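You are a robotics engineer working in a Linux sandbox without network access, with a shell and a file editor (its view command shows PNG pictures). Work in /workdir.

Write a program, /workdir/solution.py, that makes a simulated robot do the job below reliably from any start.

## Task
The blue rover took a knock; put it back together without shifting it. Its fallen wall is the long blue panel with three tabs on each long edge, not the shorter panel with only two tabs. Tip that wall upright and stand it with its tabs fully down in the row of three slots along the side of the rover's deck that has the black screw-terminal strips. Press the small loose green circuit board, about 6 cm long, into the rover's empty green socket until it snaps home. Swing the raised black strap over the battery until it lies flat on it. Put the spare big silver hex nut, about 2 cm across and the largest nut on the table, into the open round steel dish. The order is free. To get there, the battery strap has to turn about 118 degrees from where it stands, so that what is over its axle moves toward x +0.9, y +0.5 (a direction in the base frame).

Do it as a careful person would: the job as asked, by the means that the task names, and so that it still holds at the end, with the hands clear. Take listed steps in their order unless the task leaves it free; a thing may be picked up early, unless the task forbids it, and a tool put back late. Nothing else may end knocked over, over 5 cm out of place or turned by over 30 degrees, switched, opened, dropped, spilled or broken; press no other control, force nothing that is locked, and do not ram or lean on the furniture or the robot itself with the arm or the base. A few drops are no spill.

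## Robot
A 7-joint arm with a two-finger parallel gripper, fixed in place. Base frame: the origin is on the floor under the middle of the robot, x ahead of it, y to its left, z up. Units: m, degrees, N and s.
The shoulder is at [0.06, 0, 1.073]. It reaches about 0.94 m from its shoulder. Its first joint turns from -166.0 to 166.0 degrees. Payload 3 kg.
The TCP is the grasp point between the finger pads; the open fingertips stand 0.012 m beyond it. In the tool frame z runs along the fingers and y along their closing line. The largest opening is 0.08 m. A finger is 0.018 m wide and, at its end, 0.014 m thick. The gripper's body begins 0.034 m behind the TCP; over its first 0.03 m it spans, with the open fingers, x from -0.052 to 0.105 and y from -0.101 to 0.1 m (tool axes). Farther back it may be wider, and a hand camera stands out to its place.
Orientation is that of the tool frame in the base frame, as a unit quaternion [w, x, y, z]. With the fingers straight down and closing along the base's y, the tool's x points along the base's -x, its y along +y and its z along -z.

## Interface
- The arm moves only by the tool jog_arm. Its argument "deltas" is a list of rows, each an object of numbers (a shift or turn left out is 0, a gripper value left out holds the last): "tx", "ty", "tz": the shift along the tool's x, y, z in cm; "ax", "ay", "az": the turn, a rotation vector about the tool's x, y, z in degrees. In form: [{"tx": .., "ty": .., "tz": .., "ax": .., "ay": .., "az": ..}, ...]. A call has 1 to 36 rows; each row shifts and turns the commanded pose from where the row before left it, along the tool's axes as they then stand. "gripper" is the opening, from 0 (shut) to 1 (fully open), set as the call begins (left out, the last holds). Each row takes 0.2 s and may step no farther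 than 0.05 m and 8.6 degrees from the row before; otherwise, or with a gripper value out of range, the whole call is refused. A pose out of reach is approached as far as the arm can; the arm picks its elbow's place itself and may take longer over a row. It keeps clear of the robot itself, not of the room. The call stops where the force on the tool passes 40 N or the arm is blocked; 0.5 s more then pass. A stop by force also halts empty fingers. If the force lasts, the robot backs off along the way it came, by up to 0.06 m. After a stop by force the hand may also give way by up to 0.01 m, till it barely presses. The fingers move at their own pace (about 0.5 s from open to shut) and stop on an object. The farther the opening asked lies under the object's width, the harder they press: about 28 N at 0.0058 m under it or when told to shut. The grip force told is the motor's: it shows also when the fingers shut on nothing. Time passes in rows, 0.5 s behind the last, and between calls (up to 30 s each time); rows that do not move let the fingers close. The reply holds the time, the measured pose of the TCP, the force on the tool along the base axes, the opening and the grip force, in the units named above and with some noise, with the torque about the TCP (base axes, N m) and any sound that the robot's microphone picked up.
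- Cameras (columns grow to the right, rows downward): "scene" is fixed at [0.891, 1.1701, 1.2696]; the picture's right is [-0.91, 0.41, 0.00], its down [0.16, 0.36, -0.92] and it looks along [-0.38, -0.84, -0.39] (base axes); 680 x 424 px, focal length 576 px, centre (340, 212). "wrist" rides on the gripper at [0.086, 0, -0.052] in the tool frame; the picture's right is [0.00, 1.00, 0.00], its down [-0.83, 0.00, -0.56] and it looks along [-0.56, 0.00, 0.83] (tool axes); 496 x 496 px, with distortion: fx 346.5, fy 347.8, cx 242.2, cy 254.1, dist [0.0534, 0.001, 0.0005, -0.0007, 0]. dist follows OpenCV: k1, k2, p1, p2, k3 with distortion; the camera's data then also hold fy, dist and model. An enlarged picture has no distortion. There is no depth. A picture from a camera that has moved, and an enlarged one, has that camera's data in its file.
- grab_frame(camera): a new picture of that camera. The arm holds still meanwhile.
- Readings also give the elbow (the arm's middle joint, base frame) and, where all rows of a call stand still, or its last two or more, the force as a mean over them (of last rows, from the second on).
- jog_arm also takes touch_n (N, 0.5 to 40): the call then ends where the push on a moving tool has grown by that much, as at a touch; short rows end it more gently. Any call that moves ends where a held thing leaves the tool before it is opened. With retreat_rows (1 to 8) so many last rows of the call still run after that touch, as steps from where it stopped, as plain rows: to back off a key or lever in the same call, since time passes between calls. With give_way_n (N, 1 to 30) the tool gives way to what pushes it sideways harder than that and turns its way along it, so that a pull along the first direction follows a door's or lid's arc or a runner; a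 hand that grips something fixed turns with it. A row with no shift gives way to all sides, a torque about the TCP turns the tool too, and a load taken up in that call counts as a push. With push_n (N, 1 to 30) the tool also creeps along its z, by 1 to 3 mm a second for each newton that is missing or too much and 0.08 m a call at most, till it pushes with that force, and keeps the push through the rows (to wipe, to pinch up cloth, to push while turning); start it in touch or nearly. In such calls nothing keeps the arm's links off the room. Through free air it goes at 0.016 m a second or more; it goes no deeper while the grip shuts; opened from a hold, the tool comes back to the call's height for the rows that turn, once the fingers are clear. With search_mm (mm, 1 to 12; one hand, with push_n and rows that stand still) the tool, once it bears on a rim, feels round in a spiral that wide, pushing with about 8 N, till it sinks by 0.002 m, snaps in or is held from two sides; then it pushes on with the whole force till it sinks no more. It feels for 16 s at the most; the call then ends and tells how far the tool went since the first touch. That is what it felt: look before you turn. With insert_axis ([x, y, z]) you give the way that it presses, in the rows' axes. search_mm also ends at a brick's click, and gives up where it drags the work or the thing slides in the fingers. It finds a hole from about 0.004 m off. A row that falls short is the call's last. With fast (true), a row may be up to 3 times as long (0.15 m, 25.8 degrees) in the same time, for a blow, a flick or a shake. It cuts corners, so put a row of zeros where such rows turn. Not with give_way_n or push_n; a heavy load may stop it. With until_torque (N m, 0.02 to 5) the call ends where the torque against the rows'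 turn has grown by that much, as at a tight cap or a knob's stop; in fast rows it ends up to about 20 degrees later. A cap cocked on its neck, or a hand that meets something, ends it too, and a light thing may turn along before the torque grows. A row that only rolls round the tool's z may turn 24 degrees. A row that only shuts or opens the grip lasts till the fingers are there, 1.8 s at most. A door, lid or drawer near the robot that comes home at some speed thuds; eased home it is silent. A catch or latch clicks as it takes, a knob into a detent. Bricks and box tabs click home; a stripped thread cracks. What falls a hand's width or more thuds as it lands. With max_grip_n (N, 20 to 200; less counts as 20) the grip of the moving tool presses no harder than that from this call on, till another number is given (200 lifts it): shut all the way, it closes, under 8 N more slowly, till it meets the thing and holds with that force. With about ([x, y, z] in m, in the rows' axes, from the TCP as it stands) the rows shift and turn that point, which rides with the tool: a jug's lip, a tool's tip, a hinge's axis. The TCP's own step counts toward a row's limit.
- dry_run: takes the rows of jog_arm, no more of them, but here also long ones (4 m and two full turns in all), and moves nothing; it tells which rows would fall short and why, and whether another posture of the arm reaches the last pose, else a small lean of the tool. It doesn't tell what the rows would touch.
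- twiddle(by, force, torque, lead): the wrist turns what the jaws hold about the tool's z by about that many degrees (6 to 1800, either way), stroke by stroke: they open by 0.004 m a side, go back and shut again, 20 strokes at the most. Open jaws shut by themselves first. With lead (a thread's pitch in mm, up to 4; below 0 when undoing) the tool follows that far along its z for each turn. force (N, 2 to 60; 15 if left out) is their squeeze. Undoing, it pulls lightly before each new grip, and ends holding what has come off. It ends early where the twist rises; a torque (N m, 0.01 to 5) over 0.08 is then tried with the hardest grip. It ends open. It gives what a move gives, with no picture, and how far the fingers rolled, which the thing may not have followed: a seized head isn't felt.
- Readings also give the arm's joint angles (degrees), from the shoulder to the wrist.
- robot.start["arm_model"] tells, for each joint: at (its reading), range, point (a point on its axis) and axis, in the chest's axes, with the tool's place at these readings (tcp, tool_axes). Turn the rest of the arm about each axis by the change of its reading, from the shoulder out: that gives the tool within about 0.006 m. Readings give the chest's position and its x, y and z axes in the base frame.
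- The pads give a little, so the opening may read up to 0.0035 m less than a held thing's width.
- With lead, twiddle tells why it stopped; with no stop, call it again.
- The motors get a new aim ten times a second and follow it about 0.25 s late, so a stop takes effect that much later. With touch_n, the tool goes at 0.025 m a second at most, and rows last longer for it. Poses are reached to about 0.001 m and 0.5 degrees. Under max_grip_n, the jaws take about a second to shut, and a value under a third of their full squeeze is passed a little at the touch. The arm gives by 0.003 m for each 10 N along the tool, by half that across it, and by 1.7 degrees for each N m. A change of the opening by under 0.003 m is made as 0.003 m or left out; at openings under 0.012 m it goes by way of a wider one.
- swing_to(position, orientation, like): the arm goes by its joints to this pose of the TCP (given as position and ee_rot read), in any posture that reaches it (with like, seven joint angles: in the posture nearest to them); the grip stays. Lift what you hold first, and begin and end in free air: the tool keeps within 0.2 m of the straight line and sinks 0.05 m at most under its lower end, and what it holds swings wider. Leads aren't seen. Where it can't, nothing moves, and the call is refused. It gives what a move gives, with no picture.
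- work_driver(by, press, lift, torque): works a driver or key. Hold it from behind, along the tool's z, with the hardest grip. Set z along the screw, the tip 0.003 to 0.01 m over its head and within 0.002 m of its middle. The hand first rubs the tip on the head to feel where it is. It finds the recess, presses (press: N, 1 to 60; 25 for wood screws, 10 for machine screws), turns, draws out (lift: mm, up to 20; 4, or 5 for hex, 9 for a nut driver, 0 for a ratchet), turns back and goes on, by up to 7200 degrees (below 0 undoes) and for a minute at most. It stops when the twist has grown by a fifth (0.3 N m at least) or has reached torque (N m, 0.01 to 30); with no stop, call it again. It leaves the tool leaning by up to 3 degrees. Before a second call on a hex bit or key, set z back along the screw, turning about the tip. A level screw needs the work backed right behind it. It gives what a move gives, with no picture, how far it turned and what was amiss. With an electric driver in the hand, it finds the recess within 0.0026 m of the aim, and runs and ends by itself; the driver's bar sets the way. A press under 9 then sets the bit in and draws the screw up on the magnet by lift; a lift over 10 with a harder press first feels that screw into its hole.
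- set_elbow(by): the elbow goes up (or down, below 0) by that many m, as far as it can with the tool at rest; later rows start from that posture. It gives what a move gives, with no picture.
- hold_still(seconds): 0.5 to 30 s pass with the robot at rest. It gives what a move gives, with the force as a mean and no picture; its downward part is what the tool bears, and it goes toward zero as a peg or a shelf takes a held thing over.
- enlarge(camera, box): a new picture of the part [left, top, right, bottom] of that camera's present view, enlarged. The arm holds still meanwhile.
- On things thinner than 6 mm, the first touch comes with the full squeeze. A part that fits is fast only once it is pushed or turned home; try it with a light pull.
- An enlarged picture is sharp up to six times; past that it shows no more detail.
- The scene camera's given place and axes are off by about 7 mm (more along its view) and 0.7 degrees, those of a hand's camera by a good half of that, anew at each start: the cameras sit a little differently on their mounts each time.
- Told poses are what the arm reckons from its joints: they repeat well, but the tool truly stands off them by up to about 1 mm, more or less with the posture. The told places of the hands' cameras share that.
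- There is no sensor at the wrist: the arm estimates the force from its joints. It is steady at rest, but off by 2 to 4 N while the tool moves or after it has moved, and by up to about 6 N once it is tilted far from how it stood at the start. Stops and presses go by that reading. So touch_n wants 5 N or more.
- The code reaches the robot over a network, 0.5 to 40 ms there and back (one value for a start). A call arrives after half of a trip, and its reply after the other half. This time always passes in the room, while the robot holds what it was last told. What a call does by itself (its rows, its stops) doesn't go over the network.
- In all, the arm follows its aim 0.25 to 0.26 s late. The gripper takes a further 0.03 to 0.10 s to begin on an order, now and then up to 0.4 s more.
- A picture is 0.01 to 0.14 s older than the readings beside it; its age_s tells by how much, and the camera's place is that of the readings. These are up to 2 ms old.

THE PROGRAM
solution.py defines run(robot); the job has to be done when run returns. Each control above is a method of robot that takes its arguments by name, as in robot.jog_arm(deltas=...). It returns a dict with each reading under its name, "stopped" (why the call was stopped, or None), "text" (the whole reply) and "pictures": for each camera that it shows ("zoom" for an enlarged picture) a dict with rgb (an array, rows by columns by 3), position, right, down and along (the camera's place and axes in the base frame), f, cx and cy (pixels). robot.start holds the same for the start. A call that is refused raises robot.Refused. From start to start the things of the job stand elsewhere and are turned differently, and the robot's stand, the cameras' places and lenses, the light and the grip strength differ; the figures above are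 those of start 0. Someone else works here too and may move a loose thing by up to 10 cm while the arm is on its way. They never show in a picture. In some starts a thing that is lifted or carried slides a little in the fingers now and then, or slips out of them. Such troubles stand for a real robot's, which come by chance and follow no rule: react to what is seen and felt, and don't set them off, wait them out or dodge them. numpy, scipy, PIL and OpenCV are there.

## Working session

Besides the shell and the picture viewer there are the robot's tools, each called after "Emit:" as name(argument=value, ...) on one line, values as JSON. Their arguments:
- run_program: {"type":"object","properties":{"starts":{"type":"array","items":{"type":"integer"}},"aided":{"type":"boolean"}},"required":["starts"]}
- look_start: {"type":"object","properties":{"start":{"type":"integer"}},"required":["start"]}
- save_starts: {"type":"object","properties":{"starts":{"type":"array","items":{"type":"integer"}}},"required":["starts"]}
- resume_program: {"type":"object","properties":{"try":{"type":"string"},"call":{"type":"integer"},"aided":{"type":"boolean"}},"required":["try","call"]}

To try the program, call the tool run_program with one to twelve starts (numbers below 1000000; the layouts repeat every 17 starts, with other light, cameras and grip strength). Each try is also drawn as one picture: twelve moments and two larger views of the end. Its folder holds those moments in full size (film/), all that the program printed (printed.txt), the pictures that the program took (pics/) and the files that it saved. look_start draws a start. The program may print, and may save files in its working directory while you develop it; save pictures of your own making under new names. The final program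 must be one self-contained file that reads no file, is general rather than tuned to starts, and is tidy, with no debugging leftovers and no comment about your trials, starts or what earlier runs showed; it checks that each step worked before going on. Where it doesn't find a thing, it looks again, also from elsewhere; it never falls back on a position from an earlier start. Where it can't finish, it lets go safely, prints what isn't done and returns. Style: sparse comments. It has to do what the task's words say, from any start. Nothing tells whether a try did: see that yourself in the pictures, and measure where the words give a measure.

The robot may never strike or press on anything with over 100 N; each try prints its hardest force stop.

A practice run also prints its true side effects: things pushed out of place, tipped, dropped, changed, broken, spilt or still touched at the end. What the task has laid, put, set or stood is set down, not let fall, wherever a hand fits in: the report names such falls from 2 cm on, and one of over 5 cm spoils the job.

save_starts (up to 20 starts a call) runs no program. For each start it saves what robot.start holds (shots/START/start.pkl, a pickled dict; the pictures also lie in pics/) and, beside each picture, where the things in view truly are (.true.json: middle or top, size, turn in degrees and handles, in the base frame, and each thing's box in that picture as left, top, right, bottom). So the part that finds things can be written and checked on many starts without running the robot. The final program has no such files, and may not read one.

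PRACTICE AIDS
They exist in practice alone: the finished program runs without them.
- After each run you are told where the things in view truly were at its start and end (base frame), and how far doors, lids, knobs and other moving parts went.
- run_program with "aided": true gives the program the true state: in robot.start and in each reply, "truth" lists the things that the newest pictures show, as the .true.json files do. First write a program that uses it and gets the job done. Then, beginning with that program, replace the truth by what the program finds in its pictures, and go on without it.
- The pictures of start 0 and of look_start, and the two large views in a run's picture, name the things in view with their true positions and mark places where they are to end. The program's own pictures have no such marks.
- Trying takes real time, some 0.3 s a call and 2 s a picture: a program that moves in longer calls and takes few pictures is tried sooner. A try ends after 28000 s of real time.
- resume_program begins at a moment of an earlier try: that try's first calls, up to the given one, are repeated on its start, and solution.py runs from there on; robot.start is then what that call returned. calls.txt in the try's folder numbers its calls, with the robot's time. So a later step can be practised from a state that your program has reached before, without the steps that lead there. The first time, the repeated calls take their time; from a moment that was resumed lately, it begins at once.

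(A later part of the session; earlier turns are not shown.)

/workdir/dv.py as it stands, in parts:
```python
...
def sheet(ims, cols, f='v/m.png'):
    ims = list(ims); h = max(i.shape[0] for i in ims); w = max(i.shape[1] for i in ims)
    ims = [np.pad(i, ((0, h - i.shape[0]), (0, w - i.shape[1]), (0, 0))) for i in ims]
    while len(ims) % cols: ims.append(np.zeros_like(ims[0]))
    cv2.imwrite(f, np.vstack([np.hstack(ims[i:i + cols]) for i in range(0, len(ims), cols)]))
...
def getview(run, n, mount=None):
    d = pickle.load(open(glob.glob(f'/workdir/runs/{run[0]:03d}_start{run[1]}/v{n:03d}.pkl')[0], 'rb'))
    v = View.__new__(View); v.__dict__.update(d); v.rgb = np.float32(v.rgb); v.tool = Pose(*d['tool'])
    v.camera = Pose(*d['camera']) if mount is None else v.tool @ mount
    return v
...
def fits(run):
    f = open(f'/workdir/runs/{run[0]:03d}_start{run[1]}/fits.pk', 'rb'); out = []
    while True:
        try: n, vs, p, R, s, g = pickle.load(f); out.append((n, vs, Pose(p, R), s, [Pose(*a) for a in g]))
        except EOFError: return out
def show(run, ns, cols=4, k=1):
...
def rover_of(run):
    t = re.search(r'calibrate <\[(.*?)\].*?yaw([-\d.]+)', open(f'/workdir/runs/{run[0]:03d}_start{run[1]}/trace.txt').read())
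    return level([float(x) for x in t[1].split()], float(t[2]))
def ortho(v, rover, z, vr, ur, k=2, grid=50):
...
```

```bash
cd /workdir && cat src/e_job.py | tail -n +421
```

```text
            # The wall is tipped and turned where it was found lying, though well off the rover.
            wall.yard = level(wall.pose.p, bearing(wall.pose.R[:, 1]) - 90)
            wall.yard += self.way_out([wall.pose.p], 180)

    def wall_in_yard(self):
        pose, yard = self.wall.pose, self.wall.yard
        if self.wall_laid(pose).tilt < 45:
            return yard.nudged(ry=0 if pose.R[2, 2] > 0 else 180)
        turn = 0 if abs(wrap(pose.yaw - yard.yaw)) < 90 else 180
        return self.wall_laid(yard.nudged(y=-WALL_FOOT - SHEET / 2, rz=turn).nudged(rx=90))

    def wall_grasps(self):
        """By its faces if it stands, across it if it lies, else by a middle tab."""
        pose, grasps = self.wall.pose, []
        along, across, normal = pose.R.T
        depth = -4 * normal[2]
        for side in (1, -1):
            if across[2] > 0.8:
                grasps.append(Grasp(pointing(pose((0, 19, 0)), -across, side * normal), SHEET, 36))
            if abs(normal[2]) > 0.8:
                grasps.append(Grasp(pointing(pose((0, 0, depth)), depth * normal, side * across), 72.7, FULL_GAP))
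        for lean in (0, 30, -30, -55):
            for x, y, width in MIDDLE_TABS:
                for side in (1, -1):
                    tool = pointing((0, 0, 0), -UP, side * along).nudged(ry=lean)
                    tip = pose((x, y + np.sign(y) * 9 * abs(tool.R[:, 0] @ across), depth)) + UP * abs(lean * normal[2]) / 7
                    if np.sign(y) * across @ tool.R[:, 2] < 0.15:
                        grasps.append(Grasp(tool + tip, width, 56))
        return [grasp._replace(tool=grasp.tool.nudged(z=-FINGERTIP)) for grasp in grasps]

    def way_to_yard(self, tool):
        """The tool's poses as it draws the wall from under the deck, lifts it across, levels it and turns it."""
        wall, goal = self.wall.pose, self.wall_in_yard()
        grasp, points = wall.inverse() @ tool, wall(WALL.points)
        out = self.way_out(points[points[:, 2] < self.rover.p[2] - 25], 30)
        across = (goal.p - wall.p - out) * [1, 1, 0]
        swept = np.vstack([points + out + t * across for t in np.linspace(0, 1, 15)])
        lifted = tool + out + UP * max(8, (self.floor(swept) - swept[:, 2]).max() + 18)
        levelled, place = self.wall_laid(wall + out + across) @ grasp + 35 * UP, goal @ grasp
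        return [tool + 3 * UP, tool + 3 * UP + out, lifted, lifted + across, levelled,
                *route(levelled, place + 25 * UP, levelled.p[2]), place]

    def shift_wall(self):
        """Brings the wall back to the yard from where it was put or where it fell."""
        arm, wall = self.arm, self.wall
        grasp = self.approach(wall, (g._replace(onward=self.way_to_yard(g.tool)) for g in self.wall_grasps()), 40)
        if self.wall_is_at(self.wall_laid(wall.pose), 1):
            self.check_place(wall)
        self.take(wall, grasp)
        way, self.put_down = self.way_to_yard(arm.pose), None
        self.carry(*way[:2])
        self.put_down = way[-1]
        self.carry(*way[2:-1])
        arm.feel_to(way[-1], 6, 20)
        self.let_go(60)

    def tip_wall(self):
        arm, wall = self.arm, self.wall
        x, _, width = MIDDLE_TABS[0]
        tool = hand(wall.pose((x, 33.4, 0)), bearing(wall.pose.R[:, 1]), 35).nudged(z=-FINGERTIP)
        grasp = self.approach(wall, [Grasp(tool, width, 56)], 50)
        self.check_place(wall)
        self.take(wall, grasp)
        self.put_down, tool = None, wall.pose @ grasp
        hinge = level(wall.pose((0, -WALL_FOOT, 0)) - UP * SHEET / 2, bearing(wall.pose.R[:, 1]) - 90)
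        swings = [hinge.nudged(rx=angle) @ hinge.inverse() for angle in range(0, 91, 6)]
        upright = swings[-1] @ wall.pose
        self.carry(*[swing @ tool + 3 * UP for swing in swings])
        arm.feel_to(swings[-1] @ tool, 5)
        self.load, wall.pose = None, upright
        arm.grip(58)
        arm.move(arm.aim.nudged(z=-20) + 30 * UP, arm.aim.nudged(z=-20) + 80 * UP, step=15)

    def check_seat_in_hand(self, pattern):
        match = cv2.matchTemplate(self.arm.load_pattern(), pattern[4:-4, 40:-40], cv2.TM_CCOEFF_NORMED)
        if abs(match.max(0).argmax() - 40) > 5:
            raise Trouble('the wall has slid in the fingers')

    def slot_wall(self):
        arm, wall = self.arm, self.wall
        rover = self.measure_rover((0, 15, 75), (0, 55, 0), (0, -25, 0))
        home = rover @ WALL_HOME
        tools = [hand(wall.pose((0, 31.5, 0)), wall.pose.yaw + turn) for turn in (0, 180)]
        change = home @ wall.pose.inverse()
        grasp = self.approach(wall, (Grasp(tool, SHEET, 40) for tool in tools if arm.reaches(change @ tool)), 40)
        self.check_place(wall)
        self.take(wall, grasp)
        pattern = arm.load_pattern()
        seen, _ = fit([arm.look()], WALL, arm.pose @ self.held, (0, 0, 1, 0, 0.3, 0), (1.5, 1, 0.6, 0.4))
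        self.held = arm.pose.inverse() @ seen
        place = home @ self.held.inverse()
        place, over = hand(place.p, hand_angles(place)[0]), (SHEET + 15) * UP
        turned = Pose(arm.aim.p, place.R)
        self.carry(*route(arm.aim, turned + 30 * UP, turned.p[2] + 30))
        self.put_down = turned
        self.check_seat_in_hand(pattern)
        lead = rover.R[:, 1] * ((turned.p - place.p) @ rover.R[:, 1])
        for share in (1, 0.5, 0):
            self.carry(place + over + share * lead)
            self.check_seat_in_hand(pattern)
        arm.settle(place + (SHEET + 3) * UP, 0.3, 85)
        self.check_hold()
        if not arm.feel_to(place + SHEET * UP, 4):
            raise Trouble('something is in the way over the slots')
        for step in np.diff(SPIRAL, axis=0):
            if arm.pose.p[2] < place.p[2] + SHEET - 2.5:
                break
            arm.rub(*step, 5)
        arm.aim = arm.pose
        if not arm.feel_to(place + (arm.pose.p - place.p) * [1, 1, 0], 3, 2):
            raise Trouble('the tabs do not go into the slots')
        arm.press(8)
        self.wall_home = home
        self.let_go(50)

    def stand_wall(self):
        self.wall_home = None
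        self.find_wall()
        if not self.wall_is_at(self.wall_in_yard(), 20) or not self.wall_is_at(self.wall_laid(self.wall.pose), 1):
            self.shift_wall()
            self.find_wall()
            if not self.wall_is_at(self.wall_in_yard(), 20):
                raise Trouble('the wall did not stay where it was put')
        if self.wall.pose.tilt < 45:
            self.tip_wall()
        self.slot_wall()

    def wall_is_home(self):
        if not self.wall_home:
            return False
        home, yaw = self.wall_home, self.rover.yaw + 180
        views = self.arm.look_around(home.p, ((yaw, 10, 270), (yaw, -10, 270)))
        score, pose = best_fit(views, wall_top_edges, [home], (6, 4, 2, 1), 0.8, (2, 4, 1, 0.5, 0.5, 2))
        return score > 0.6 and abs((home.inverse() @ pose)(WALL.points) - WALL.points).max() < 4


def run(robot):
    job = Job(robot)
    amiss = job.see_to(lambda: job.rover, job.find_rover)
    if amiss:
        print('Nothing is done:', amiss)
        return
    steps = {'the strap is not shut': (job.strap_is_flat, job.shut_strap),
             'the nut is not in the dish': (job.nut_is_in_dish, job.stow_nut),
             'the board is not in its socket': (lambda: job.board_snapped, job.seat_board),
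             'the wall is not in its slots': (job.wall_is_home, job.stand_wall)}
    # The second round checks that all still holds.
    for _ in range(2):
        faults = {name: job.see_to(*step) for name, step in steps.items()}
    for name, amiss in faults.items():
        if amiss:
            print(f'Not done, {name}: {amiss}')
```

```bash
cd /workdir && ls runs | tail -12; ls runs/038_start0 | head -40; cut -c1-260 runs/038_start0/trace.txt | head -60
```

```text
037_start5
037_start6
037_start7
037_start8
038_start0
038_start2
038_start3
038_start4
038_start5
038_start6
038_start7
038_start8
calls.txt
film
film.png
fits.pk
joints.txt
pics
printed.txt
solution.py
trace.txt
v000.pkl
v001.pkl
v002.pkl
v003.pkl
v004.pkl
v005.pkl
v006.pkl
v007.pkl
v008.pkl
v009.pkl
v010.pkl
v011.pkl
v012.pkl
v013.pkl
v014.pkl
v015.pkl
v016.pkl
v017.pkl
v018.pkl
v019.pkl
v020.pkl
v021.pkl
v022.pkl
v023.pkl
v024.pkl
v025.pkl
v026.pkl
v027.pkl
v028.pkl
v029.pkl
v030.pkl
   fit rover v0 0.91 <[505.89 284.17 824.56] z[0. 0. 1.] yaw30.03>
v5 calibrate <[507.8  282.62 825.44] z[0. 0. 1.] yaw30.05> mount [ 85.04   0.02 -52.98]
v5 find_rover () -> None
  unreachable <[ 313.94  546.72 1038.82] z[ 0.54  0.17 -0.83] yaw17.52> 0 []
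   fit dish v7 0.99 <[322.44 699.75 740.44] z[0. 0. 1.] yaw-0.09>
v7 locate dish <[322.44 699.75 740.44] z[0. 0. 1.] yaw-0.09> rel [ 48.47 453.89 -85.  ]
v7 strap_is_flat () -> False
v7 feel_to True err [-0.01 -0.23  0.24] [0.05 0.25 0.04] at [649.4 291.5 868.6] j28,-2 F[-0.7 -0.4  1.4] gap 0.0 row 9: the force on the tool chang
v7 press (8,) at [649.4 291.5 868.5] j28,-2 F[-2.9 -1.5  8.2] gap 0.0 
v7 shut_strap () -> None
v8 strap_is_flat () -> True
  unreachable <[ 285.44  712.55 1038.82] z[ 0.53 -0.2  -0.83] yaw-20.56> 0 []
  unreachable <[ 287.23  682.64 1038.82] z[ 0.51  0.23 -0.83] yaw24.44> 0 []
  unreachable <[ 303.42  665.55 1038.82] z[ 0.29  0.48 -0.83] yaw59.44> 0 []
   fit dish v10 0.97 <[321.97 699.65 740.44] z[0. 0. 1.] yaw-0.03>
v10 locate dish <[321.97 699.65 740.44] z[0. 0. 1.] yaw-0.03> rel [ 48.02 454.03 -85.  ]
   fit nut v11 0.18 <[305.94 680.23 751.44] z[0. 0. 1.] yaw48.40>
   fit nut v11 0.17 <[343.44 686.88 751.44] z[0. 0. 1.] yaw31.02>
   fit nut v11 0.15 <[342.98 713.33 751.44] z[0. 0. 1.] yaw31.70>
   fit nut v11 0.18 <[334.86 678.45 751.44] z[0. 0. 1.] yaw1.33>
v11 nut_is_in_dish () -> False
   fit nut v13 0.90 <[402.57 614.61 744.44] z[0. 0. 1.] yaw45.07>
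v13 locate nut <[402.57 614.61 744.44] z[0. 0. 1.] yaw45.07> rel [ 75.19 340.05 -81.  ]
   fit nut v14 0.97 <[402.69 614.85 744.44] z[0. 0. 1.] yaw44.77>
v14 feel_to True err [0.8  0.08 1.04] [-0.    0.   -0.28] at [402.4 614.1 752.5] j51,11 F[ 0.8 -0.6  1. ] gap 28.4 
  !! None stopped in row 1: the force on the tool passed its limit at 40 N (the readings are from after the stop); the commanded pose is now the measured one at [402.1 613.9 752.6] j51,11 F[0.2 0.2 1.4] gap 20.2 row 1: the force on the tool passe
v14 grip (0) at [402.1 613.9 752.6] j51,11 F[0.2 0.2 1.4] gap 20.2 row 1: the force on the tool passe
take(nut, <[0.  0.  9.1] z[ 0.  0. -1.] yaw-150.00>) RAISED Trouble('the nut is not in the fingers')
stow_nut() RAISED Trouble('the nut is not in the fingers')
v14 grip (0) at [402.1 613.9 752.6] j51,11 F[0.5 0.1 0.8] gap 15.8 
v14 feel_to True err [-0.25 -0.14  0.4 ] [ 0.07 -0.09  0.41] at [402.3 614.1 752.2] j51,11 F[0.  0.6 0. ] gap 15.8 row 22: the force on the tool chan
v14 grip (22.80) at [402.3 614.  752.3] j51,11 F[ 0.4  0.7 -0.6] gap 22.7 
  unreachable <[ 284.97  712.42 1038.82] z[ 0.53 -0.2  -0.83] yaw-20.53> 0 []
   fit dish v16 0.97 <[321.73 699.61 740.44] z[0. 0. 1.] yaw-0.05>
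v16 locate dish <[321.73 699.61 740.44] z[0. 0. 1.] yaw-0.05> rel [ 47.78 454.12 -85.  ]
   fit nut v17 0.19 <[305.38 680.51 751.44] z[0. 0. 1.] yaw-8.70>
   fit nut v17 0.18 <[344.18 688.77 751.44] z[0. 0. 1.] yaw31.58>
   fit nut v17 0.17 <[344.85 709.2  751.44] z[0. 0. 1.] yaw20.63>
   fit nut v17 0.18 <[331.53 676.46 751.44] z[0. 0. 1.] yaw1.20>
v17 nut_is_in_dish () -> False
   fit nut v19 0.94 <[403.17 615.18 744.44] z[0. 0. 1.] yaw44.01>
v19 locate nut <[403.17 615.18 744.44] z[0. 0. 1.] yaw44.01> rel [ 75.99 340.25 -81.  ]
   fit nut v20 0.99 <[403.06 614.94 744.44] z[0. 0. 1.] yaw44.34>
v20 feel_to True err [-0.09 -0.42  0.34] [ 0.04  0.11 -0.02] at [403.3 615.3 753.2] j44,20 F[0.3 0.3 0.2] gap 28.1 
v20 grip (0) at [403.3 615.3 753.4] j44,20 F[0.5 0.8 0. ] gap 15.8 
v20 take (nut) -> None
   fit dish v21 0.76 <[322.63 699.29 740.44] z[0. 0. 1.] yaw-0.01>
v21 feel_to True err [-0.47 -1.54  0.24] [-0.06  0.15  0.02] at [323.4 700.7 760.6] j55,21 F[ 0.9 -0.7 -0.5] gap 15.8 row 23: the force on the tool chan
v21 grip (22.80) at [323.5 700.6 760.5] j55,21 F[ 0.9 -0.7 -0.7] gap 22.7 
v21 stow_nut () -> None
  unreachable <[ 285.65  712.1  1038.82] z[ 0.53 -0.2  -0.83] yaw-20.58> 0 []
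  unreachable <[ 287.42  682.19 1038.82] z[ 0.51  0.23 -0.83] yaw24.42> 0 []
  unreachable <[ 303.6   665.09 1038.82] z[ 0.29  0.48 -0.83] yaw59.42> 0 []
   fit dish v23 0.95 <[321.54 700.07 740.44] z[0. 0. 1.] yaw-0.01>
v23 locate dish <[321.54 700.07 740.44] z[0. 0. 1.] yaw-0.01> rel [ 47.85 454.61 -85.  ]
   fit nut v24 0.94 <[322.68 700.97 751.44] z[0. 0. 1.] yaw43.80>
v24 nut_is_in_dish () -> True
   fit rover v25 0.89 <[507.43 282.98 825.25] z[0. 0. 1.] yaw30.04>
v26 measure_rover <[-0.14  0.5  -0.19] z[0. 0. 1.] yaw-0.01>
   fit board v28 0.90 <[444.32 544.05 741.24] z[0. 0. 1.] yaw-45.20>
```

```bash
cd /workdir && cat runs/038_start4/printed.txt | head -30; cut -c1-400 runs/038_start4/trace.txt | tail -30
```

```text
lay_board [ 79.8 258.6 -84.2] z [0. 0. 1.]
T: forced drop of board at 167 [123. 161.  65.]
 board False [123.4 160.3  53.4] z [-0. -0.  1.] true None
flip_board [109.4 305.4 -84.2] z [ 0.  0. -1.]
T: there is no way to the board [127. 112. 223.]
 board False [109.4 305.4 -84.2] z [ 0.  0. -1.] true (array([110.5, 304.7, -82.6]), 115, 179)
flip_board [110.  304.6 -84.2] z [ 0.  0. -1.]
T: there is no way to the board [ 56. 285. 224.]
 board False [110.  304.6 -84.2] z [ 0.  0. -1.] true (array([110.5, 304.7, -82.6]), 115, 179)
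flip_board [110.1 304.7 -84.2] z [ 0.  0. -1.]
T: there is no way to the board [ 56. 285. 224.]
 board False [110.1 304.7 -84.2] z [ 0.  0. -1.] true (array([110.5, 304.7, -82.6]), 115, 179)
flip_board [109.9 304.7 -84.2] z [ 0.  0. -1.]
T: there is no way to the board [ 55. 286. 223.]
there is no way to the board
   fit board v86 0.48 <[447.63 527.84 740.35] z[0. 0. 1.] yaw145.52>
   fit board v88 0.55 <[449.15 528.73 740.35] z[0. 0. 1.] yaw-34.98>
   fit board v89 0.18 <[438.87 857.85 740.35] z[0. 0. 1.] yaw151.03>
   fit board v90 0.13 <[291.36 850.48 740.35] z[0. 0. 1.] yaw51.30>
   fit board v92 0.66 <[448.57 528.61 740.35] z[0. 0. 1.] yaw145.56>
v92 locate board <[448.57 528.61 740.35] z[0. 0. 1.] yaw145.56> rel [109.95 304.62 -84.2 ]
seat_board() RAISED Trouble('there is no way to the board')
v92 grip (80.00) at [ 411.9  484.8 1048.5] j32,14 F[0.4 3.5 0.4] gap 79.5 
   fit rover v93 0.89 <[508.43 210.22 824.33] z[0. 0. 1.] yaw30.41>
v94 measure_rover <[ 0.48 -0.29 -0.22] z[0. 0. 1.] yaw0.01>
v121 trace_board False <[-259.22  -69.15 -107.9 ] z[-0.  0. -1.] yaw-154.84>
   fit board v123 0.48 <[447.98 528.21 740.35] z[0. 0. 1.] yaw145.34>
   fit board v125 0.56 <[448.61 528.41 740.35] z[0. 0. 1.] yaw145.15>
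   fit board v126 0.41 <[437.69 859.43 740.35] z[0. 0. 1.] yaw-36.89>
   fit board v127 0.15 <[290.9  849.91 740.35] z[0. 0. 1.] yaw-128.91>
   fit board v129 0.66 <[448.63 528.74 740.35] z[0. 0. 1.] yaw145.50>
v129 locate board <[448.63 528.74 740.35] z[0. 0. 1.] yaw145.50> rel [110.07 304.7  -84.2 ]
seat_board() RAISED Trouble('there is no way to the board')
v129 grip (80.00) at [ 412.   484.3 1048.2] j29,17 F[-1.4  1.6 -0.7] gap 79.5 
   fit rover v130 0.89 <[508.38 210.13 824.46] z[0. 0. 1.] yaw30.45>
v131 measure_rover <[ 0.39 -0.34 -0.09] z[0. 0. 1.] yaw0.05>
v158 trace_board False <[-259.3   -69.03 -107.9 ] z[-0.  0. -1.] yaw-154.89>
   fit board v160 0.47 <[448.64 528.32 740.35] z[0. 0. 1.] yaw145.33>
   fit board v162 0.53 <[449.08 528.65 740.35] z[0. 0. 1.] yaw-35.12>
   fit board v163 0.41 <[438.08 859.73 740.35] z[0. 0. 1.] yaw-36.86>
   fit board v164 0.15 <[291.19 850.11 740.35] z[0. 0. 1.] yaw-129.05>
   fit board v166 0.66 <[448.5  528.67 740.35] z[0. 0. 1.] yaw145.51>
v166 locate board <[448.5  528.67 740.35] z[0. 0. 1.] yaw145.51> rel [109.92 304.71 -84.2 ]
seat_board() RAISED Trouble('there is no way to the board')
v166 grip (80.00) at [ 410.8  484.3 1047.6] j26,21 F[0.6 2.1 0.5] gap 79.5 
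```

```bash
cd /workdir && cat dv.py; grep -n "" runs/038_start0/calls.txt | sed -n 50,90p | cut -c1-220; grep -l "passed its limit" runs/*/trace.txt
```

```text
import sys, glob, pickle, numpy as np, cv2, time
exec(''.join(open(f).read() for f in sorted(glob.glob('/workdir/src/*.py'))))
np.set_printoptions(precision=2, suppress=True, linewidth=170)
def draw(view, shape, pose, im=None, k=2, reach=1.2):
    if im is None: im = cv2.resize((255*(view.rgb/255)**0.75).astype(np.uint8)[..., ::-1], None, fx=k, fy=k, interpolation=cv2.INTER_CUBIC)
    m = view.match(shape, pose, reach)
    if len(m):
        e = misses(view, m, pose)
        for p, q, ok, s in zip(view.project(pose(m[:, :3])), e, m[:, 8], m[:, 7]):
            cv2.circle(im, tuple(np.int32(((p + 0.5) * k - 0.5) * 16)), 16, (0, 255, 0) if ok and abs(q) < max(1, 0.6 * s) else (0, 0, 255), -1, cv2.LINE_AA, 4)
    return im
def sheet(ims, cols, f='v/m.png'):
    ims = list(ims); h = max(i.shape[0] for i in ims); w = max(i.shape[1] for i in ims)
    ims = [np.pad(i, ((0, h - i.shape[0]), (0, w - i.shape[1]), (0, 0))) for i in ims]
    while len(ims) % cols: ims.append(np.zeros_like(ims[0]))
    cv2.imwrite(f, np.vstack([np.hstack(ims[i:i + cols]) for i in range(0, len(ims), cols)]))
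def oldview(f, mount=None, gap=80):
    p = pickle.load(open(f, 'rb')); tool = Pose(p['tcp'] * 1000, p['R'])
    v = View(p, told_place(p) if mount is None else tool @ mount, gap); v.tool = tool; v.name = f.split('/')[-1][:-4]
    return v

def calview(p, gap=80):
    q = dict(p, f=p['K'][0,0], fy=p['K'][1,1], cx=p['K'][0,2]+.5, cy=p['K'][1,2]+.5)
    v = View(q, Pose(p['c']*1000, p['A']), gap); v.name = p['name']; return v
def seg_fit(views, poses, a, b, kind, reach=2.5, free_z=False):
    """refine a level segment: returns new ends"""
    a, b = np.array(a, float), np.array(b, float); t = (b - a) / np.linalg.norm(b - a); n = np.cross(UP, t)
    for rc in (reach, reach / 2, 0.8):
        rows = []
        for v, pose in zip(views, poses):
            def shape(eye):
                e = segment(a, b, kind if kind != 'slot' else BLUE, 1)
                if kind == 'slot' and np.cross(t, UP) @ (eye - a) > 0: e[:, 6] = LIGHT
                return e
            m = v.match(shape, pose, rc); m = m[m[:, 8] > 0]
            if not len(m): continue
            e0 = misses(v, m, pose); e1 = misses(v, m, pose.nudged(*n * .1)); e2 = misses(v, m, pose.nudged(z=.1))
            s = (m[:, :3] - (a + b) / 2) @ t / np.linalg.norm(b - a) * 2
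            rows.append(np.c_[e0, (e1 - e0) * 10, (e1 - e0) * 10 * s, (e2 - e0) * 10] / np.maximum(1, m[:, 7:8] * .3))
        R = np.vstack(rows); x = np.zeros(3)
        for sp in (4, 2, 1, 1, .7):
            w = 1 / (1 + ((R[:, 0] + R[:, 1:] @ x) / sp) ** 2) ** 2
            x = -np.linalg.solve(R[:, 1:].T * w @ R[:, 1:] + np.diag([.01, .1, .1 if free_z else 1e9]), R[:, 1:].T * w @ R[:, 0])
        a = a + n * (x[0] - x[1]) + UP * x[2]; b = b + n * (x[0] + x[1]) + UP * x[2]
    return a, b, len(R), round(float(w.mean()), 2)
def getview(run, n, mount=None):
    d = pickle.load(open(glob.glob(f'/workdir/runs/{run[0]:03d}_start{run[1]}/v{n:03d}.pkl')[0], 'rb'))
    v = View.__new__(View); v.__dict__.update(d); v.rgb = np.float32(v.rgb); v.tool = Pose(*d['tool'])
    v.camera = Pose(*d['camera']) if mount is None else v.tool @ mount
    return v
def pic(v, k=1):
    im = cv2.resize((255*(v.rgb/255)**0.75).astype(np.uint8)[..., ::-1], None, fx=k, fy=k, interpolation=cv2.INTER_AREA if k < 1 else cv2.INTER_CUBIC)
    cv2.putText(im, str(v.n), (4, 16), 0, 0.55, (0, 255, 255), 2); return im
SH = dict(wall=WALL, board=BOARD, nut=NUT, dish=dish_edges, rover=rover_edges, top=wall_top_edges)
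def fits(run):
    f = open(f'/workdir/runs/{run[0]:03d}_start{run[1]}/fits.pk', 'rb'); out = []
    while True:
        try: n, vs, p, R, s, g = pickle.load(f); out.append((n, vs, Pose(p, R), s, [Pose(*a) for a in g]))
        except EOFError: return out
def show(run, ns, cols=4, k=1):
    F = fits(run); ims = []
    for n in ns:
        v = getview(run, n); im = pic(v, k)
        for name, vs, p, s, g in F:
            if n in vs: draw(v, SH[name], p, im, k); cv2.putText(im, f'{name} {s:.2f}', (50, 16), 0, 0.55, (0, 255, 255), 2)
        ims.append(im)
    sheet(ims, cols)

import re
def rover_of(run):
    t = re.search(r'calibrate <\[(.*?)\].*?yaw([-\d.]+)', open(f'/workdir/runs/{run[0]:03d}_start{run[1]}/trace.txt').read())
    return level([float(x) for x in t[1].split()], float(t[2]))
def ortho(v, rover, z, vr, ur, k=2, grid=50):
    vs, us = np.arange(vr[0], vr[1], 1 / k), np.arange(ur[1], ur[0], -1 / k)
    P = rover(lattice(vs, us, [z])); im = v.sample(v.project(P).reshape(len(us), len(vs), 2))
    im = (255 * (im / 255).clip(0, 1) ** 0.75).astype(np.uint8)[..., ::-1].copy(); im[~v.shows(P).reshape(im.shape[:2])] = 0
    for a in range(-1000, 1000, grid):
        x, y = int((a - vr[0]) * k), int((ur[1] - a) * k)
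        cv2.putText(im, str(a), (x + 2, 12), 0, 0.45, (0, 255, 255), 1); cv2.putText(im, str(a), (2, y - 2), 0, 0.45, (0, 255, 255), 1)
        for b in range(-1000, 1000, grid): cv2.drawMarker(im, (x, int((ur[1] - b) * k)), (0, 255, 255), cv2.MARKER_CROSS, 7)
    return im
50:50 67.1 s jog_arm
51:51 68.1 s hold_still
52:52 68.1 s grab_frame
53:53 68.4 s enlarge
54:54 68.5 s dry_run
55:55 74.3 s jog_arm
56:56 75.3 s hold_still
57:57 75.4 s enlarge
58:58 82.5 s jog_arm
59:59 83.3 s jog_arm
60:60 84.5 s jog_arm
61:61 85.4 s jog_arm
62:62 90.4 s jog_arm
63:63 91.6 s jog_arm
64:64 93.0 s jog_arm
65:65 93.0 s dry_run
66:66 98.4 s jog_arm
67:67 99.4 s hold_still
68:68 99.4 s grab_frame
69:69 99.5 s enlarge
70:70 99.6 s enlarge
71:71 100.0 s dry_run
72:72 101.8 s jog_arm
73:73 102.9 s hold_still
74:74 102.9 s grab_frame
75:75 103.2 s enlarge
76:76 103.3 s dry_run
77:77 103.4 s dry_run
78:78 110.8 s jog_arm
79:79 111.9 s hold_still
80:80 111.9 s enlarge
81:81 118.9 s jog_arm
82:82 119.9 s jog_arm
83:83 119.9 s dry_run
84:84 123.2 s jog_arm
85:85 124.3 s hold_still
86:86 124.3 s enlarge
87:87 129.6 s jog_arm
88:88 130.6 s jog_arm
89:89 132.1 s jog_arm
90:90 132.1 s dry_run
runs/022_start4/trace.txt
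runs/024_start20/trace.txt
runs/029_start3/trace.txt
runs/031_start7/trace.txt
runs/037_start5/trace.txt
runs/037_start6/trace.txt
runs/037_start7/trace.txt
runs/037_start8/trace.txt
runs/038_start0/trace.txt
runs/038_start5/trace.txt
```

```bash
cd /workdir && python3 -c "
from dv import *
show('038_start0',[13,14,19,20],4,0.7)
" 2>&1 | tail -3
```

```text
    f = open(f'/workdir/runs/{run[0]:03d}_start{run[1]}/fits.pk', 'rb'); out = []
                             ^^^^^^^^^^^^
ValueError: Unknown format code 'd' for object of type 'str'
```

```bash
cd /workdir && python3 -c "
from dv import *
show((38,0),[13,14,19,20],4,0.7)
" 2>&1 | tail -3; grep -B1 "passed its limit" runs/*/trace.txt | cut -c1-150 | sed 's/the force on the tool passed its limit at 40 N.*//' | head -50; grep -h -B1 "grip (0) .* gap 1[56]" runs/033*/trace.txt | grep feel_to | cut -c1-110
```

```text
runs/022_start4/trace.txt-stand_wall() RAISED Trouble('the tabs do not go into the slots')
runs/022_start4/trace.txt:  !! None stopped in row 1: the force on the tool passed its limit at 46 N (the readings are from after the stop); the comma
--
runs/024_start20/trace.txt-v52 feel_to True err [-0.83 -0.1   0.54] [-0.08  0.31  0.08] at [305.8 469.2 807.2] F[ 0.5 -0.4  1.6] gap 40.5 
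runs/024_start20/trace.txt:  !! None stopped in row 1: 
--
runs/029_start3/trace.txt-v126 trace_wall False <[-1.97 23.13 80.7 ] z[-1. -0. -0.] yaw-89.97> x[ 0. -1.  0.]
runs/029_start3/trace.txt:  !! None stopped in row 12: 
runs/029_start3/trace.txt:locate(wall) RAISED Trouble('a move ended early (stopped in row 12: 
runs/029_start3/trace.txt:find_wall() RAISED Trouble('a move ended early (stopped in row 12: 
runs/029_start3/trace.txt:stand_wall() RAISED Trouble('a move ended early (stopped in row 12: 
--
runs/031_start7/trace.txt-   fit wall v13 0.99 <[225.98 377.04 745.99] z[0. 0. 1.] yaw120.22>
runs/031_start7/trace.txt:  !! None stopped in row 29: 
--
runs/037_start5/trace.txt-v19 feel_to True err [0.32 0.7  1.56] [-0.04  0.16 -0.06] at [451.3 489.6 754. ] j57,-6 F[-1.1  0.4  2.1] gap 0.0 row 32: th
runs/037_start5/trace.txt:  !! None stopped in row 8: 
runs/037_start5/trace.txt:seat_board() RAISED Trouble('a move ended early (stopped in row 8: 
--
runs/037_start6/trace.txt-v15 measure_rover <[ 0.46  0.14 -0.07] z[0. 0. 1.] yaw0.06>
runs/037_start6/trace.txt:  !! None stopped in row 13: 
runs/037_start6/trace.txt:trace_board() RAISED Trouble('a move ended early (stopped in row 13: 
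runs/037_start6/trace.txt:seat_board() RAISED Trouble('a move ended early (stopped in row 13: 
--
runs/037_start6/trace.txt-v24 measure_rover <[ 0.5   0.29 -0.1 ] z[0. 0. 1.] yaw0.00>
runs/037_start6/trace.txt:  !! None stopped in row 13: 
runs/037_start6/trace.txt:trace_board() RAISED Trouble('a move ended early (stopped in row 13: 
runs/037_start6/trace.txt:seat_board() RAISED Trouble('a move ended early (stopped in row 13: 
--
runs/037_start6/trace.txt-v33 measure_rover <[ 0.44  0.3  -0.25] z[0. 0. 1.] yaw-0.03>
runs/037_start6/trace.txt:  !! None stopped in row 13: 
runs/037_start6/trace.txt:trace_board() RAISED Trouble('a move ended early (stopped in row 13: 
runs/037_start6/trace.txt:seat_board() RAISED Trouble('a move ended early (stopped in row 13: 
--
runs/037_start6/trace.txt-v42 measure_rover <[ 0.44  0.71 -0.2 ] z[0. 0. 1.] yaw-0.11>
runs/037_start6/trace.txt:  !! None stopped in row 13: 
runs/037_start6/trace.txt:trace_board() RAISED Trouble('a move ended early (stopped in row 13: 
runs/037_start6/trace.txt:seat_board() RAISED Trouble('a move ended early (stopped in row 13: 
--
runs/037_start6/trace.txt-v51 measure_rover <[ 0.2   0.45 -0.21] z[0. 0. 1.] yaw-0.07>
runs/037_start6/trace.txt:  !! None stopped in row 13: 
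runs/037_start6/trace.txt:trace_board() RAISED Trouble('a move ended early (stopped in row 13: 
runs/037_start6/trace.txt:seat_board() RAISED Trouble('a move ended early (stopped in row 13: 
--
runs/037_start6/trace.txt-v60 measure_rover <[0.32 0.22 0.  ] z[0. 0. 1.] yaw-0.05>
runs/037_start6/trace.txt:  !! None stopped in row 13: 
runs/037_start6/trace.txt:trace_board() RAISED Trouble('a move ended early (stopped in row 13: 
runs/037_start6/trace.txt:seat_board() RAISED Trouble('a move ended early (stopped in row 13: 
--
runs/037_start6/trace.txt-v69 measure_rover <[ 0.45  0.34 -0.2 ] z[0. 0. 1.] yaw-0.05>
v13 feel_to True err [-0.99 -0.19  0.33] [0.11 0.23 0.07] at [368.5 580.3 752.2] j50,13 F[-0.4 -0.8  2. ] gap 
v12 feel_to True err [0.76 1.2  0.98] [0.09 0.07 0.1 ] at [402.2 543.7 753.3] j52,6 F[-0.8  0.   1.2] gap 27.8
v18 feel_to True err [-0.53 -0.17  0.86] [0.   0.   0.16] at [386.8 574.  752.3] j68,-8 F[-0.4  0.2  4.7] gap 
v13 feel_to True err [-0.76 -1.85  0.71] [0.02 0.16 0.06] at [333.4 544.6 750.8] j70,-6 F[-2.6 -0.3  2.2] gap 
v13 feel_to True err [-1.23 -1.12  0.04] [ 0.02  0.16 -0.01] at [369.5 580.3 753.3] j57,5 F[-0.1 -1.4  0.4] ga
v13 feel_to True err [1.61 1.62 0.95] [-0.09 -0.07  0.14] at [366.8 577.8 752.4] j53,9 F[-0.1 -0.8 -0.9] gap 2
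v13 feel_to True err [-0.65  0.02  0.52] [-0.16  0.02 -0.27] at [332.3 544.7 752.5] j54,9 F[-1.3  1.9  0.3] ga
v19 feel_to True err [-0.67  0.39  0.46] [-0.25 -0.05 -0.01] at [253.2 578.  752.4] j53,18 F[-0.5  0.8  0.1] g
v13 feel_to True err [-0.17 -1.92  0.92] [0.02 0.16 0.03] at [405.  614.2 751.9] j52,11 F[-1.1  0.4  1.3] gap 
v12 feel_to True err [-1.06  0.24  0.47] [0.02 0.16 0.01] at [332.7 616.  752.5] j60,7 F[-0.4  0.3  1.1] gap 2
v13 feel_to True err [0.43 0.47 0.25] [ 0.11  0.23 -0.04] at [401.4 614.2 752.6] j76,-18 F[ 2.2 -0.2  1.9] gap
v13 feel_to True err [0.57 1.14 1.2 ] [-0.05  0.25  0.25] at [330.8 614.3 752.7] j57,10 F[-1.   1.3  0.5] gap 
```

View /workdir/v/m.png

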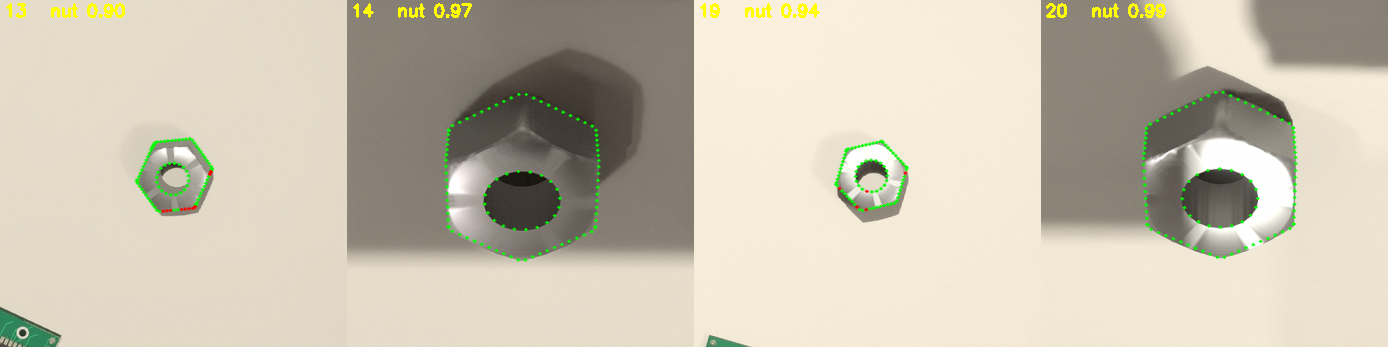

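```bash
cd /workdir && grep -H "^T:" runs/0{2,3}*/printed.txt | grep -v forced | grep -iE "slipped|left the tool|not in the fingers|moved|left its|slid" | cut -c6-170 | head -70
```

```text
022_start4/printed.txt:T: the wall has left its place [-140.  331.  -18.]
024_start11/printed.txt:T: the wall has left its place [-143.  332.  -17.]
024_start18/printed.txt:T: the wall is not in the fingers [-128.  331.  -69.]
024_start18/printed.txt:T: a move ended early (stopped in row 1: the held thing left the tool; th [ 2. -7. 87.]
024_start19/printed.txt:T: the wall has left its place [-142.  330.  -18.]
024_start20/printed.txt:T: the nut has left its place [ 77. 342. -27.]
024_start20/printed.txt:T: a move ended early (stopped in row 7: the held thing left the tool; th [ 77. 258.   9.]
024_start21/printed.txt:T: the wall has left its place [-139.  332.  -19.]
026_start11/printed.txt:T: the wall has left its place [-156.  334.  -27.]
026_start18/printed.txt:T: a move ended early (stopped in row 8: the held thing left the tool; th [ 81. 260.  18.]
026_start4/printed.txt:T: the nut has left its place [ 79. 339. -27.]
027_start2/printed.txt:T: a move ended early (stopped in row 18: the held thing left the tool; t [-43. 324.  12.]
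027_start2/printed.txt:T: the wall has slid in the fingers [ -1. 159.  82.]
027_start5/printed.txt:T: a move ended early (stopped in row 6: the held thing left the tool; th [ -0. 322.  82.]
027_start5/printed.txt:T: a move ended early (stopped in row 9: the held thing left the tool; th [-89. 326. -45.]
027_start5/printed.txt:T: a move ended early (stopped in row 5: the held thing left the tool; th [ -7. 322.  69.]
027_start5/printed.txt:T: a move ended early (stopped in row 14: the held thing left the tool; t [-59. 319.  -3.]
029_start1/printed.txt:T: a move ended early (stopped in row 1: the held thing left the tool; th [-45. 326.  14.]
029_start3/printed.txt:T: a move ended early (stopped in row 21: the held thing left the tool; t [-40. 302. 130.]
029_start5/printed.txt:T: a move ended early (stopped in row 5: the held thing left the tool; th [  0. 260.  68.]
029_start9/printed.txt:T: a move ended early (stopped in row 13: the held thing left the tool; t [-61. 332.  -4.]
031_start2/printed.txt:T: a move ended early (stopped in row 4: the held thing left the tool; th [  0.  44. 121.]
031_start3/printed.txt:T: a move ended early (stopped in row 7: the held thing left the tool; th [-108.  333.  -29.]
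031_start3/printed.txt:T: the wall has slid in the fingers [ -0. 162.  84.]
031_start3/printed.txt:T: a move ended early (stopped in row 5: the held thing left the tool; th [-13. 324.  62.]
031_start7/printed.txt:T: the wall has left its place [-155.  331.  -27.]
031_start9/printed.txt:T: the wall has left its place [-158.  331.  -26.]
031_start9/printed.txt:T: a move ended early (stopped in row 5: the held thing left the tool; th [  1. 254.  74.]
031_start9/printed.txt:T: a move ended early (stopped in row 13: the held thing left the tool; t [-19. 173. 123.]
032_start1/printed.txt:T: the nut has left its place [ 73. 357. -26.]
032_start6/printed.txt:T: the nut has left its place [ 79. 341. -27.]
033_start24/printed.txt:T: the nut has left its place [ 76. 342. -27.]
033_start24/printed.txt:T: a move ended early (stopped in row 8: the held thing left the tool; th [ 78. 259.  18.]
033_start24/printed.txt:T: a move ended early (stopped in row 12: the held thing left the tool; t [-75. 329.  -7.]
033_start24/printed.txt:T: a move ended early (stopped in row 7: the held thing left the tool; th [-31. 325.  12.]
033_start29/printed.txt:T: the nut has left its place [ 76. 341. -27.]
033_start32/printed.txt:T: the wall has slid in the fingers [  2. 320.  83.]
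034_start1/printed.txt:T: a move ended early (stopped in row 22: the held thing left the tool; t [142. 123.  57.]
034_start1/printed.txt:T: a move ended early (stopped in row 30: the held thing left the tool; t [ 64. 297. -19.]
036_start1/printed.txt:T: a move ended early (stopped in row 6: the held thing left the tool; th [ 74. 283. -10.]
036_start1/printed.txt:T: a move ended early (stopped in row 17: the held thing left the tool; t [ 96. 242.  58.]
036_start1/printed.txt:T: a move ended early (stopped in row 28: the held thing left the tool; t [157.  93.  58.]
036_start1/printed.txt:T: the board is not in the fingers [156. 100. 192.]
037_start3/printed.txt:T: a move ended early (stopped in row 22: the held thing left the tool; t [138. 130.  58.]
037_start4/printed.txt:T: the board is not in the fingers [165.  60.  42.]
037_start8/printed.txt:T: a move ended early (stopped in row 6: the held thing left the tool; th [145. 102.  74.]
038_start0/printed.txt:T: the nut is not in the fingers [ 74. 340. -73.]
```

```bash
cd /workdir && grep -H "!! " runs/0*/trace.txt | grep -i "left the tool" | sed -e 's/stopped in/ /' -e 's/the thing.*left the tool//' | cut -c6-250 | awk '{print}' | sed 's/(the readings.*one//' | head -50
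```

```text
015_start1/trace.txt:  !! None   row 6: the held thing left the tool; the commanded pose is now the measured one at [642.  409.9 864.5] F[0.1 0.4 1.1] gap 0.0  stopped in row 6: the held thing left the tool; the commande
015_start1/trace.txt:  !! None   row 12: the held thing left the tool; the commanded pose is now the measured one at [278.  532.6 819.2] F[ 0.   0.5 -0.6] gap 0.0  stopped in row 12: the held thing left the tool; the command
015_start3/trace.txt:  !! thud   row 20: the held thing left the tool; the commanded pose is now the measured one at [639.9 341.5 945.1] F[ 1.3 -0.4  0.3] gap 0.0 thud stopped in row 20: the held thing left the tool; the command
015_start5/trace.txt:  !! None   row 6: the held thing left the tool; the commanded pose is now the measured one at [604.6 377.6 864.4] F[-0.6  0.5  0.7] gap 0.0  stopped in row 6: the held thing left the tool; the commande
016_start3/trace.txt:  !! None   row 5: the held thing left the tool; the commanded pose is now the measured one at [436.9 477.3 778.7] F[ 0.3 -0.6 -0.9] gap 0.0  stopped in row 5: the held thing left the tool; the commande
017_start5/trace.txt:  !! None   row 4: the held thing left the tool; the commanded pose is now the measured one at [605.2 377.1 879.7] F[0.3 0.2 0.1] gap 0.0  stopped in row 4: the held thing left the tool; the commande
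024_start18/trace.txt:  !! None   row 1: the held thing left the tool; the commanded pose is now the measured one at [513.4 276.7 911.6] F[-1.   1.8 -0.4] gap 0.0 row 1: the held thing left the too
024_start20/trace.txt:  !! None   row 7: the held thing left the tool; the commanded pose is now the measured one at [444.6 473.3 833.9] F[1.2 0.8 0.3] gap 0.0 row 7: the held thing left the too
026_start18/trace.txt:  !! None   row 8: the held thing left the tool; the commanded pose is now the measured one at [445.8 545.8 842.9] F[-0.9  1.2 -1.8] gap 0.0 row 8: the held thing left the too
027_start2/trace.txt:  !! None   row 18: the held thing left the tool; the commanded pose is now the measured one at [235.6 537.9 837.3] F[ 2.1 -2.4  0.2] gap 0.0 row 18: the held thing left the to
027_start5/trace.txt:  !! None   row 6: the held thing left the tool; the commanded pose is now the measured one at [311.6 527.  906.2] F[-0.4 -0.2  0.4] gap 0.0 row 6: the held thing left the too
027_start5/trace.txt:  !! None   row 9: the held thing left the tool; the commanded pose is now the measured one at [232.3 486.1 778.9] F[-0.5 -0.8  1.3] gap 11.3 row 9: the held thing left the too
027_start5/trace.txt:  !! None   row 5: the held thing left the tool; the commanded pose is now the measured one at [305.6 523.5 893.7] F[-0.4  0.4 -0.7] gap 0.0 row 5: the held thing left the too
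027_start5/trace.txt:  !! None   row 14: the held thing left the tool; the commanded pose is now the measured one at [262.5 495.1 820.9] F[-1.2 -0.6  0.2] gap 0.0 row 14: the held thing left the to
029_start1/trace.txt:  !! None   row 1: the held thing left the tool; the commanded pose is now the measured one at [306.1 542.1 838.7] j110,-45 F[ 1.1 -0.7 -1.3] gap 0.0 row 1: the held thing left the too
029_start3/trace.txt:  !! thud   row 21: the held thing left the tool; the commanded pose is now the measured one at [319.  449.3 954.4] j159,-95 F[ 0.  -0.7 -0.6] gap 0.0 row 21: the held thing left the to
029_start5/trace.txt:  !! None   row 5: the held thing left the tool; the commanded pose is now the measured one at [342.1 473.  892.6] j103,-41 F[0.1 1.5 0.3] gap 0.0 row 5: the held thing left the too
029_start9/trace.txt:  !! None   row 13: the held thing left the tool; the commanded pose is now the measured one at [252.4 501.6 821.2] j19,50 F[-0.4  0.1 -0.5] gap 0.0 row 13: the held thing left the to
031_start2/trace.txt:  !! None   row 4: the held thing left the tool; the commanded pose is now the measured one at [414.7 319.7 945.7] j36,6 F[0.8 0.2 0. ] gap 0.0 row 4: the held thing left the too
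031_start3/trace.txt:  !! None   row 7: the held thing left the tool; the commanded pose is now the measured one at [245.6 442.8 795.2] j25,36 F[-0.4  0.2 -1.3] gap 0.0 row 7: the held thing left the too
031_start3/trace.txt:  !! None   row 5: the held thing left the tool; the commanded pose is now the measured one at [332.1 483.2 886.2] j96,-35 F[-0.4 -0.5 -1.2] gap 0.0 row 5: the held thing left the too
031_start9/trace.txt:  !! None   row 5: the held thing left the tool; the commanded pose is now the measured one at [345.6 467.  898.3] j99,-38 F[-0.6  0.6 -1.2] gap 0.0 row 5: the held thing left the too
031_start9/trace.txt:  !! None   row 13: the held thing left the tool; the commanded pose is now the measured one at [369.2 387.  946.7] j38,13 F[-0.2  1.8 -0.2] gap 0.0 row 13: the held thing left the to
033_start24/trace.txt:  !! None   row 8: the held thing left the tool; the commanded pose is now the measured one at [374.3 474.5 842.8] j78,-21 F[-1.7  1.6  0.8] gap 0.0 row 8: the held thing left the too
033_start24/trace.txt:  !! None   row 12: the held thing left the tool; the commanded pose is now the measured one at [206.6 458.  818.4] j18,48 F[-1.1  2.2  2.2] gap 0.0 row 12: the held thing left the to
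033_start24/trace.txt:  !! None   row 7: the held thing left the tool; the commanded pose is now the measured one at [247.  476.5 837.4] j-62,133 F[-0.1 -0.7  1.7] gap 0.0 row 7: the held thing left the too
034_start1/trace.txt:  !! None   row 22: the held thing left the tool; the commanded pose is now the measured one at [568.8 460.3 882.1] j47,-5 F[-0.3  1.3 -1.2] gap 0.0 row 22: the held thing left the to
034_start1/trace.txt:  !! None   row 30: the held thing left the tool; the commanded pose is now the measured one at [412.4 570.6 806.4] j94,-30 F[-1.4  0.8 -1.9] gap 0.0 row 30: the held thing left the to
036_start1/trace.txt:  !! None   row 6: the held thing left the tool; the commanded pose is now the measured one at [428.7 563.3 814.7] j80,-23 F[ 0.  -0.7 -1. ] gap 0.0 row 6: the held thing left the too
036_start1/trace.txt:  !! thud   row 17: the held thing left the tool; the commanded pose is now the measured one at [468.3 539.6 882. ] j25,33 F[0.2 0.5 0.3] gap 0.0 row 17: the held thing left the to
036_start1/trace.txt:  !! None   row 28: the held thing left the tool; the commanded pose is now the measured one at [596.1 441.9 882.5] j64,-29 F[ 0.2 -0.3 -1.1] gap 0.0 row 28: the held thing left the to
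037_start3/trace.txt:  !! None   row 22: the held thing left the tool; the commanded pose is now the measured one at [560.1 393.  882.6] j53,-16 F[-0.4 -1.   0.4] gap 0.0 row 22: the held thing left the to
037_start8/trace.txt:  !! None   row 6: the held thing left the tool; the commanded pose is now the measured one at [511.1 372.4 899.1] j27,13 F[ 0.3  0.5 -0.7] gap 0.0 row 6: the held thing left the too
```

```bash
cd /workdir && python3 -c "
from dv import *
r=(38,0); rv=rover_of(r)
F=fits(r)
ims=[]
for n in (0,3,25):
    v=getview(r,n); ims.append(ortho(v,rv,15,(60,310),(-60,200),k=2.4))
sheet(ims,3)
"
```

```text
(no output)
```

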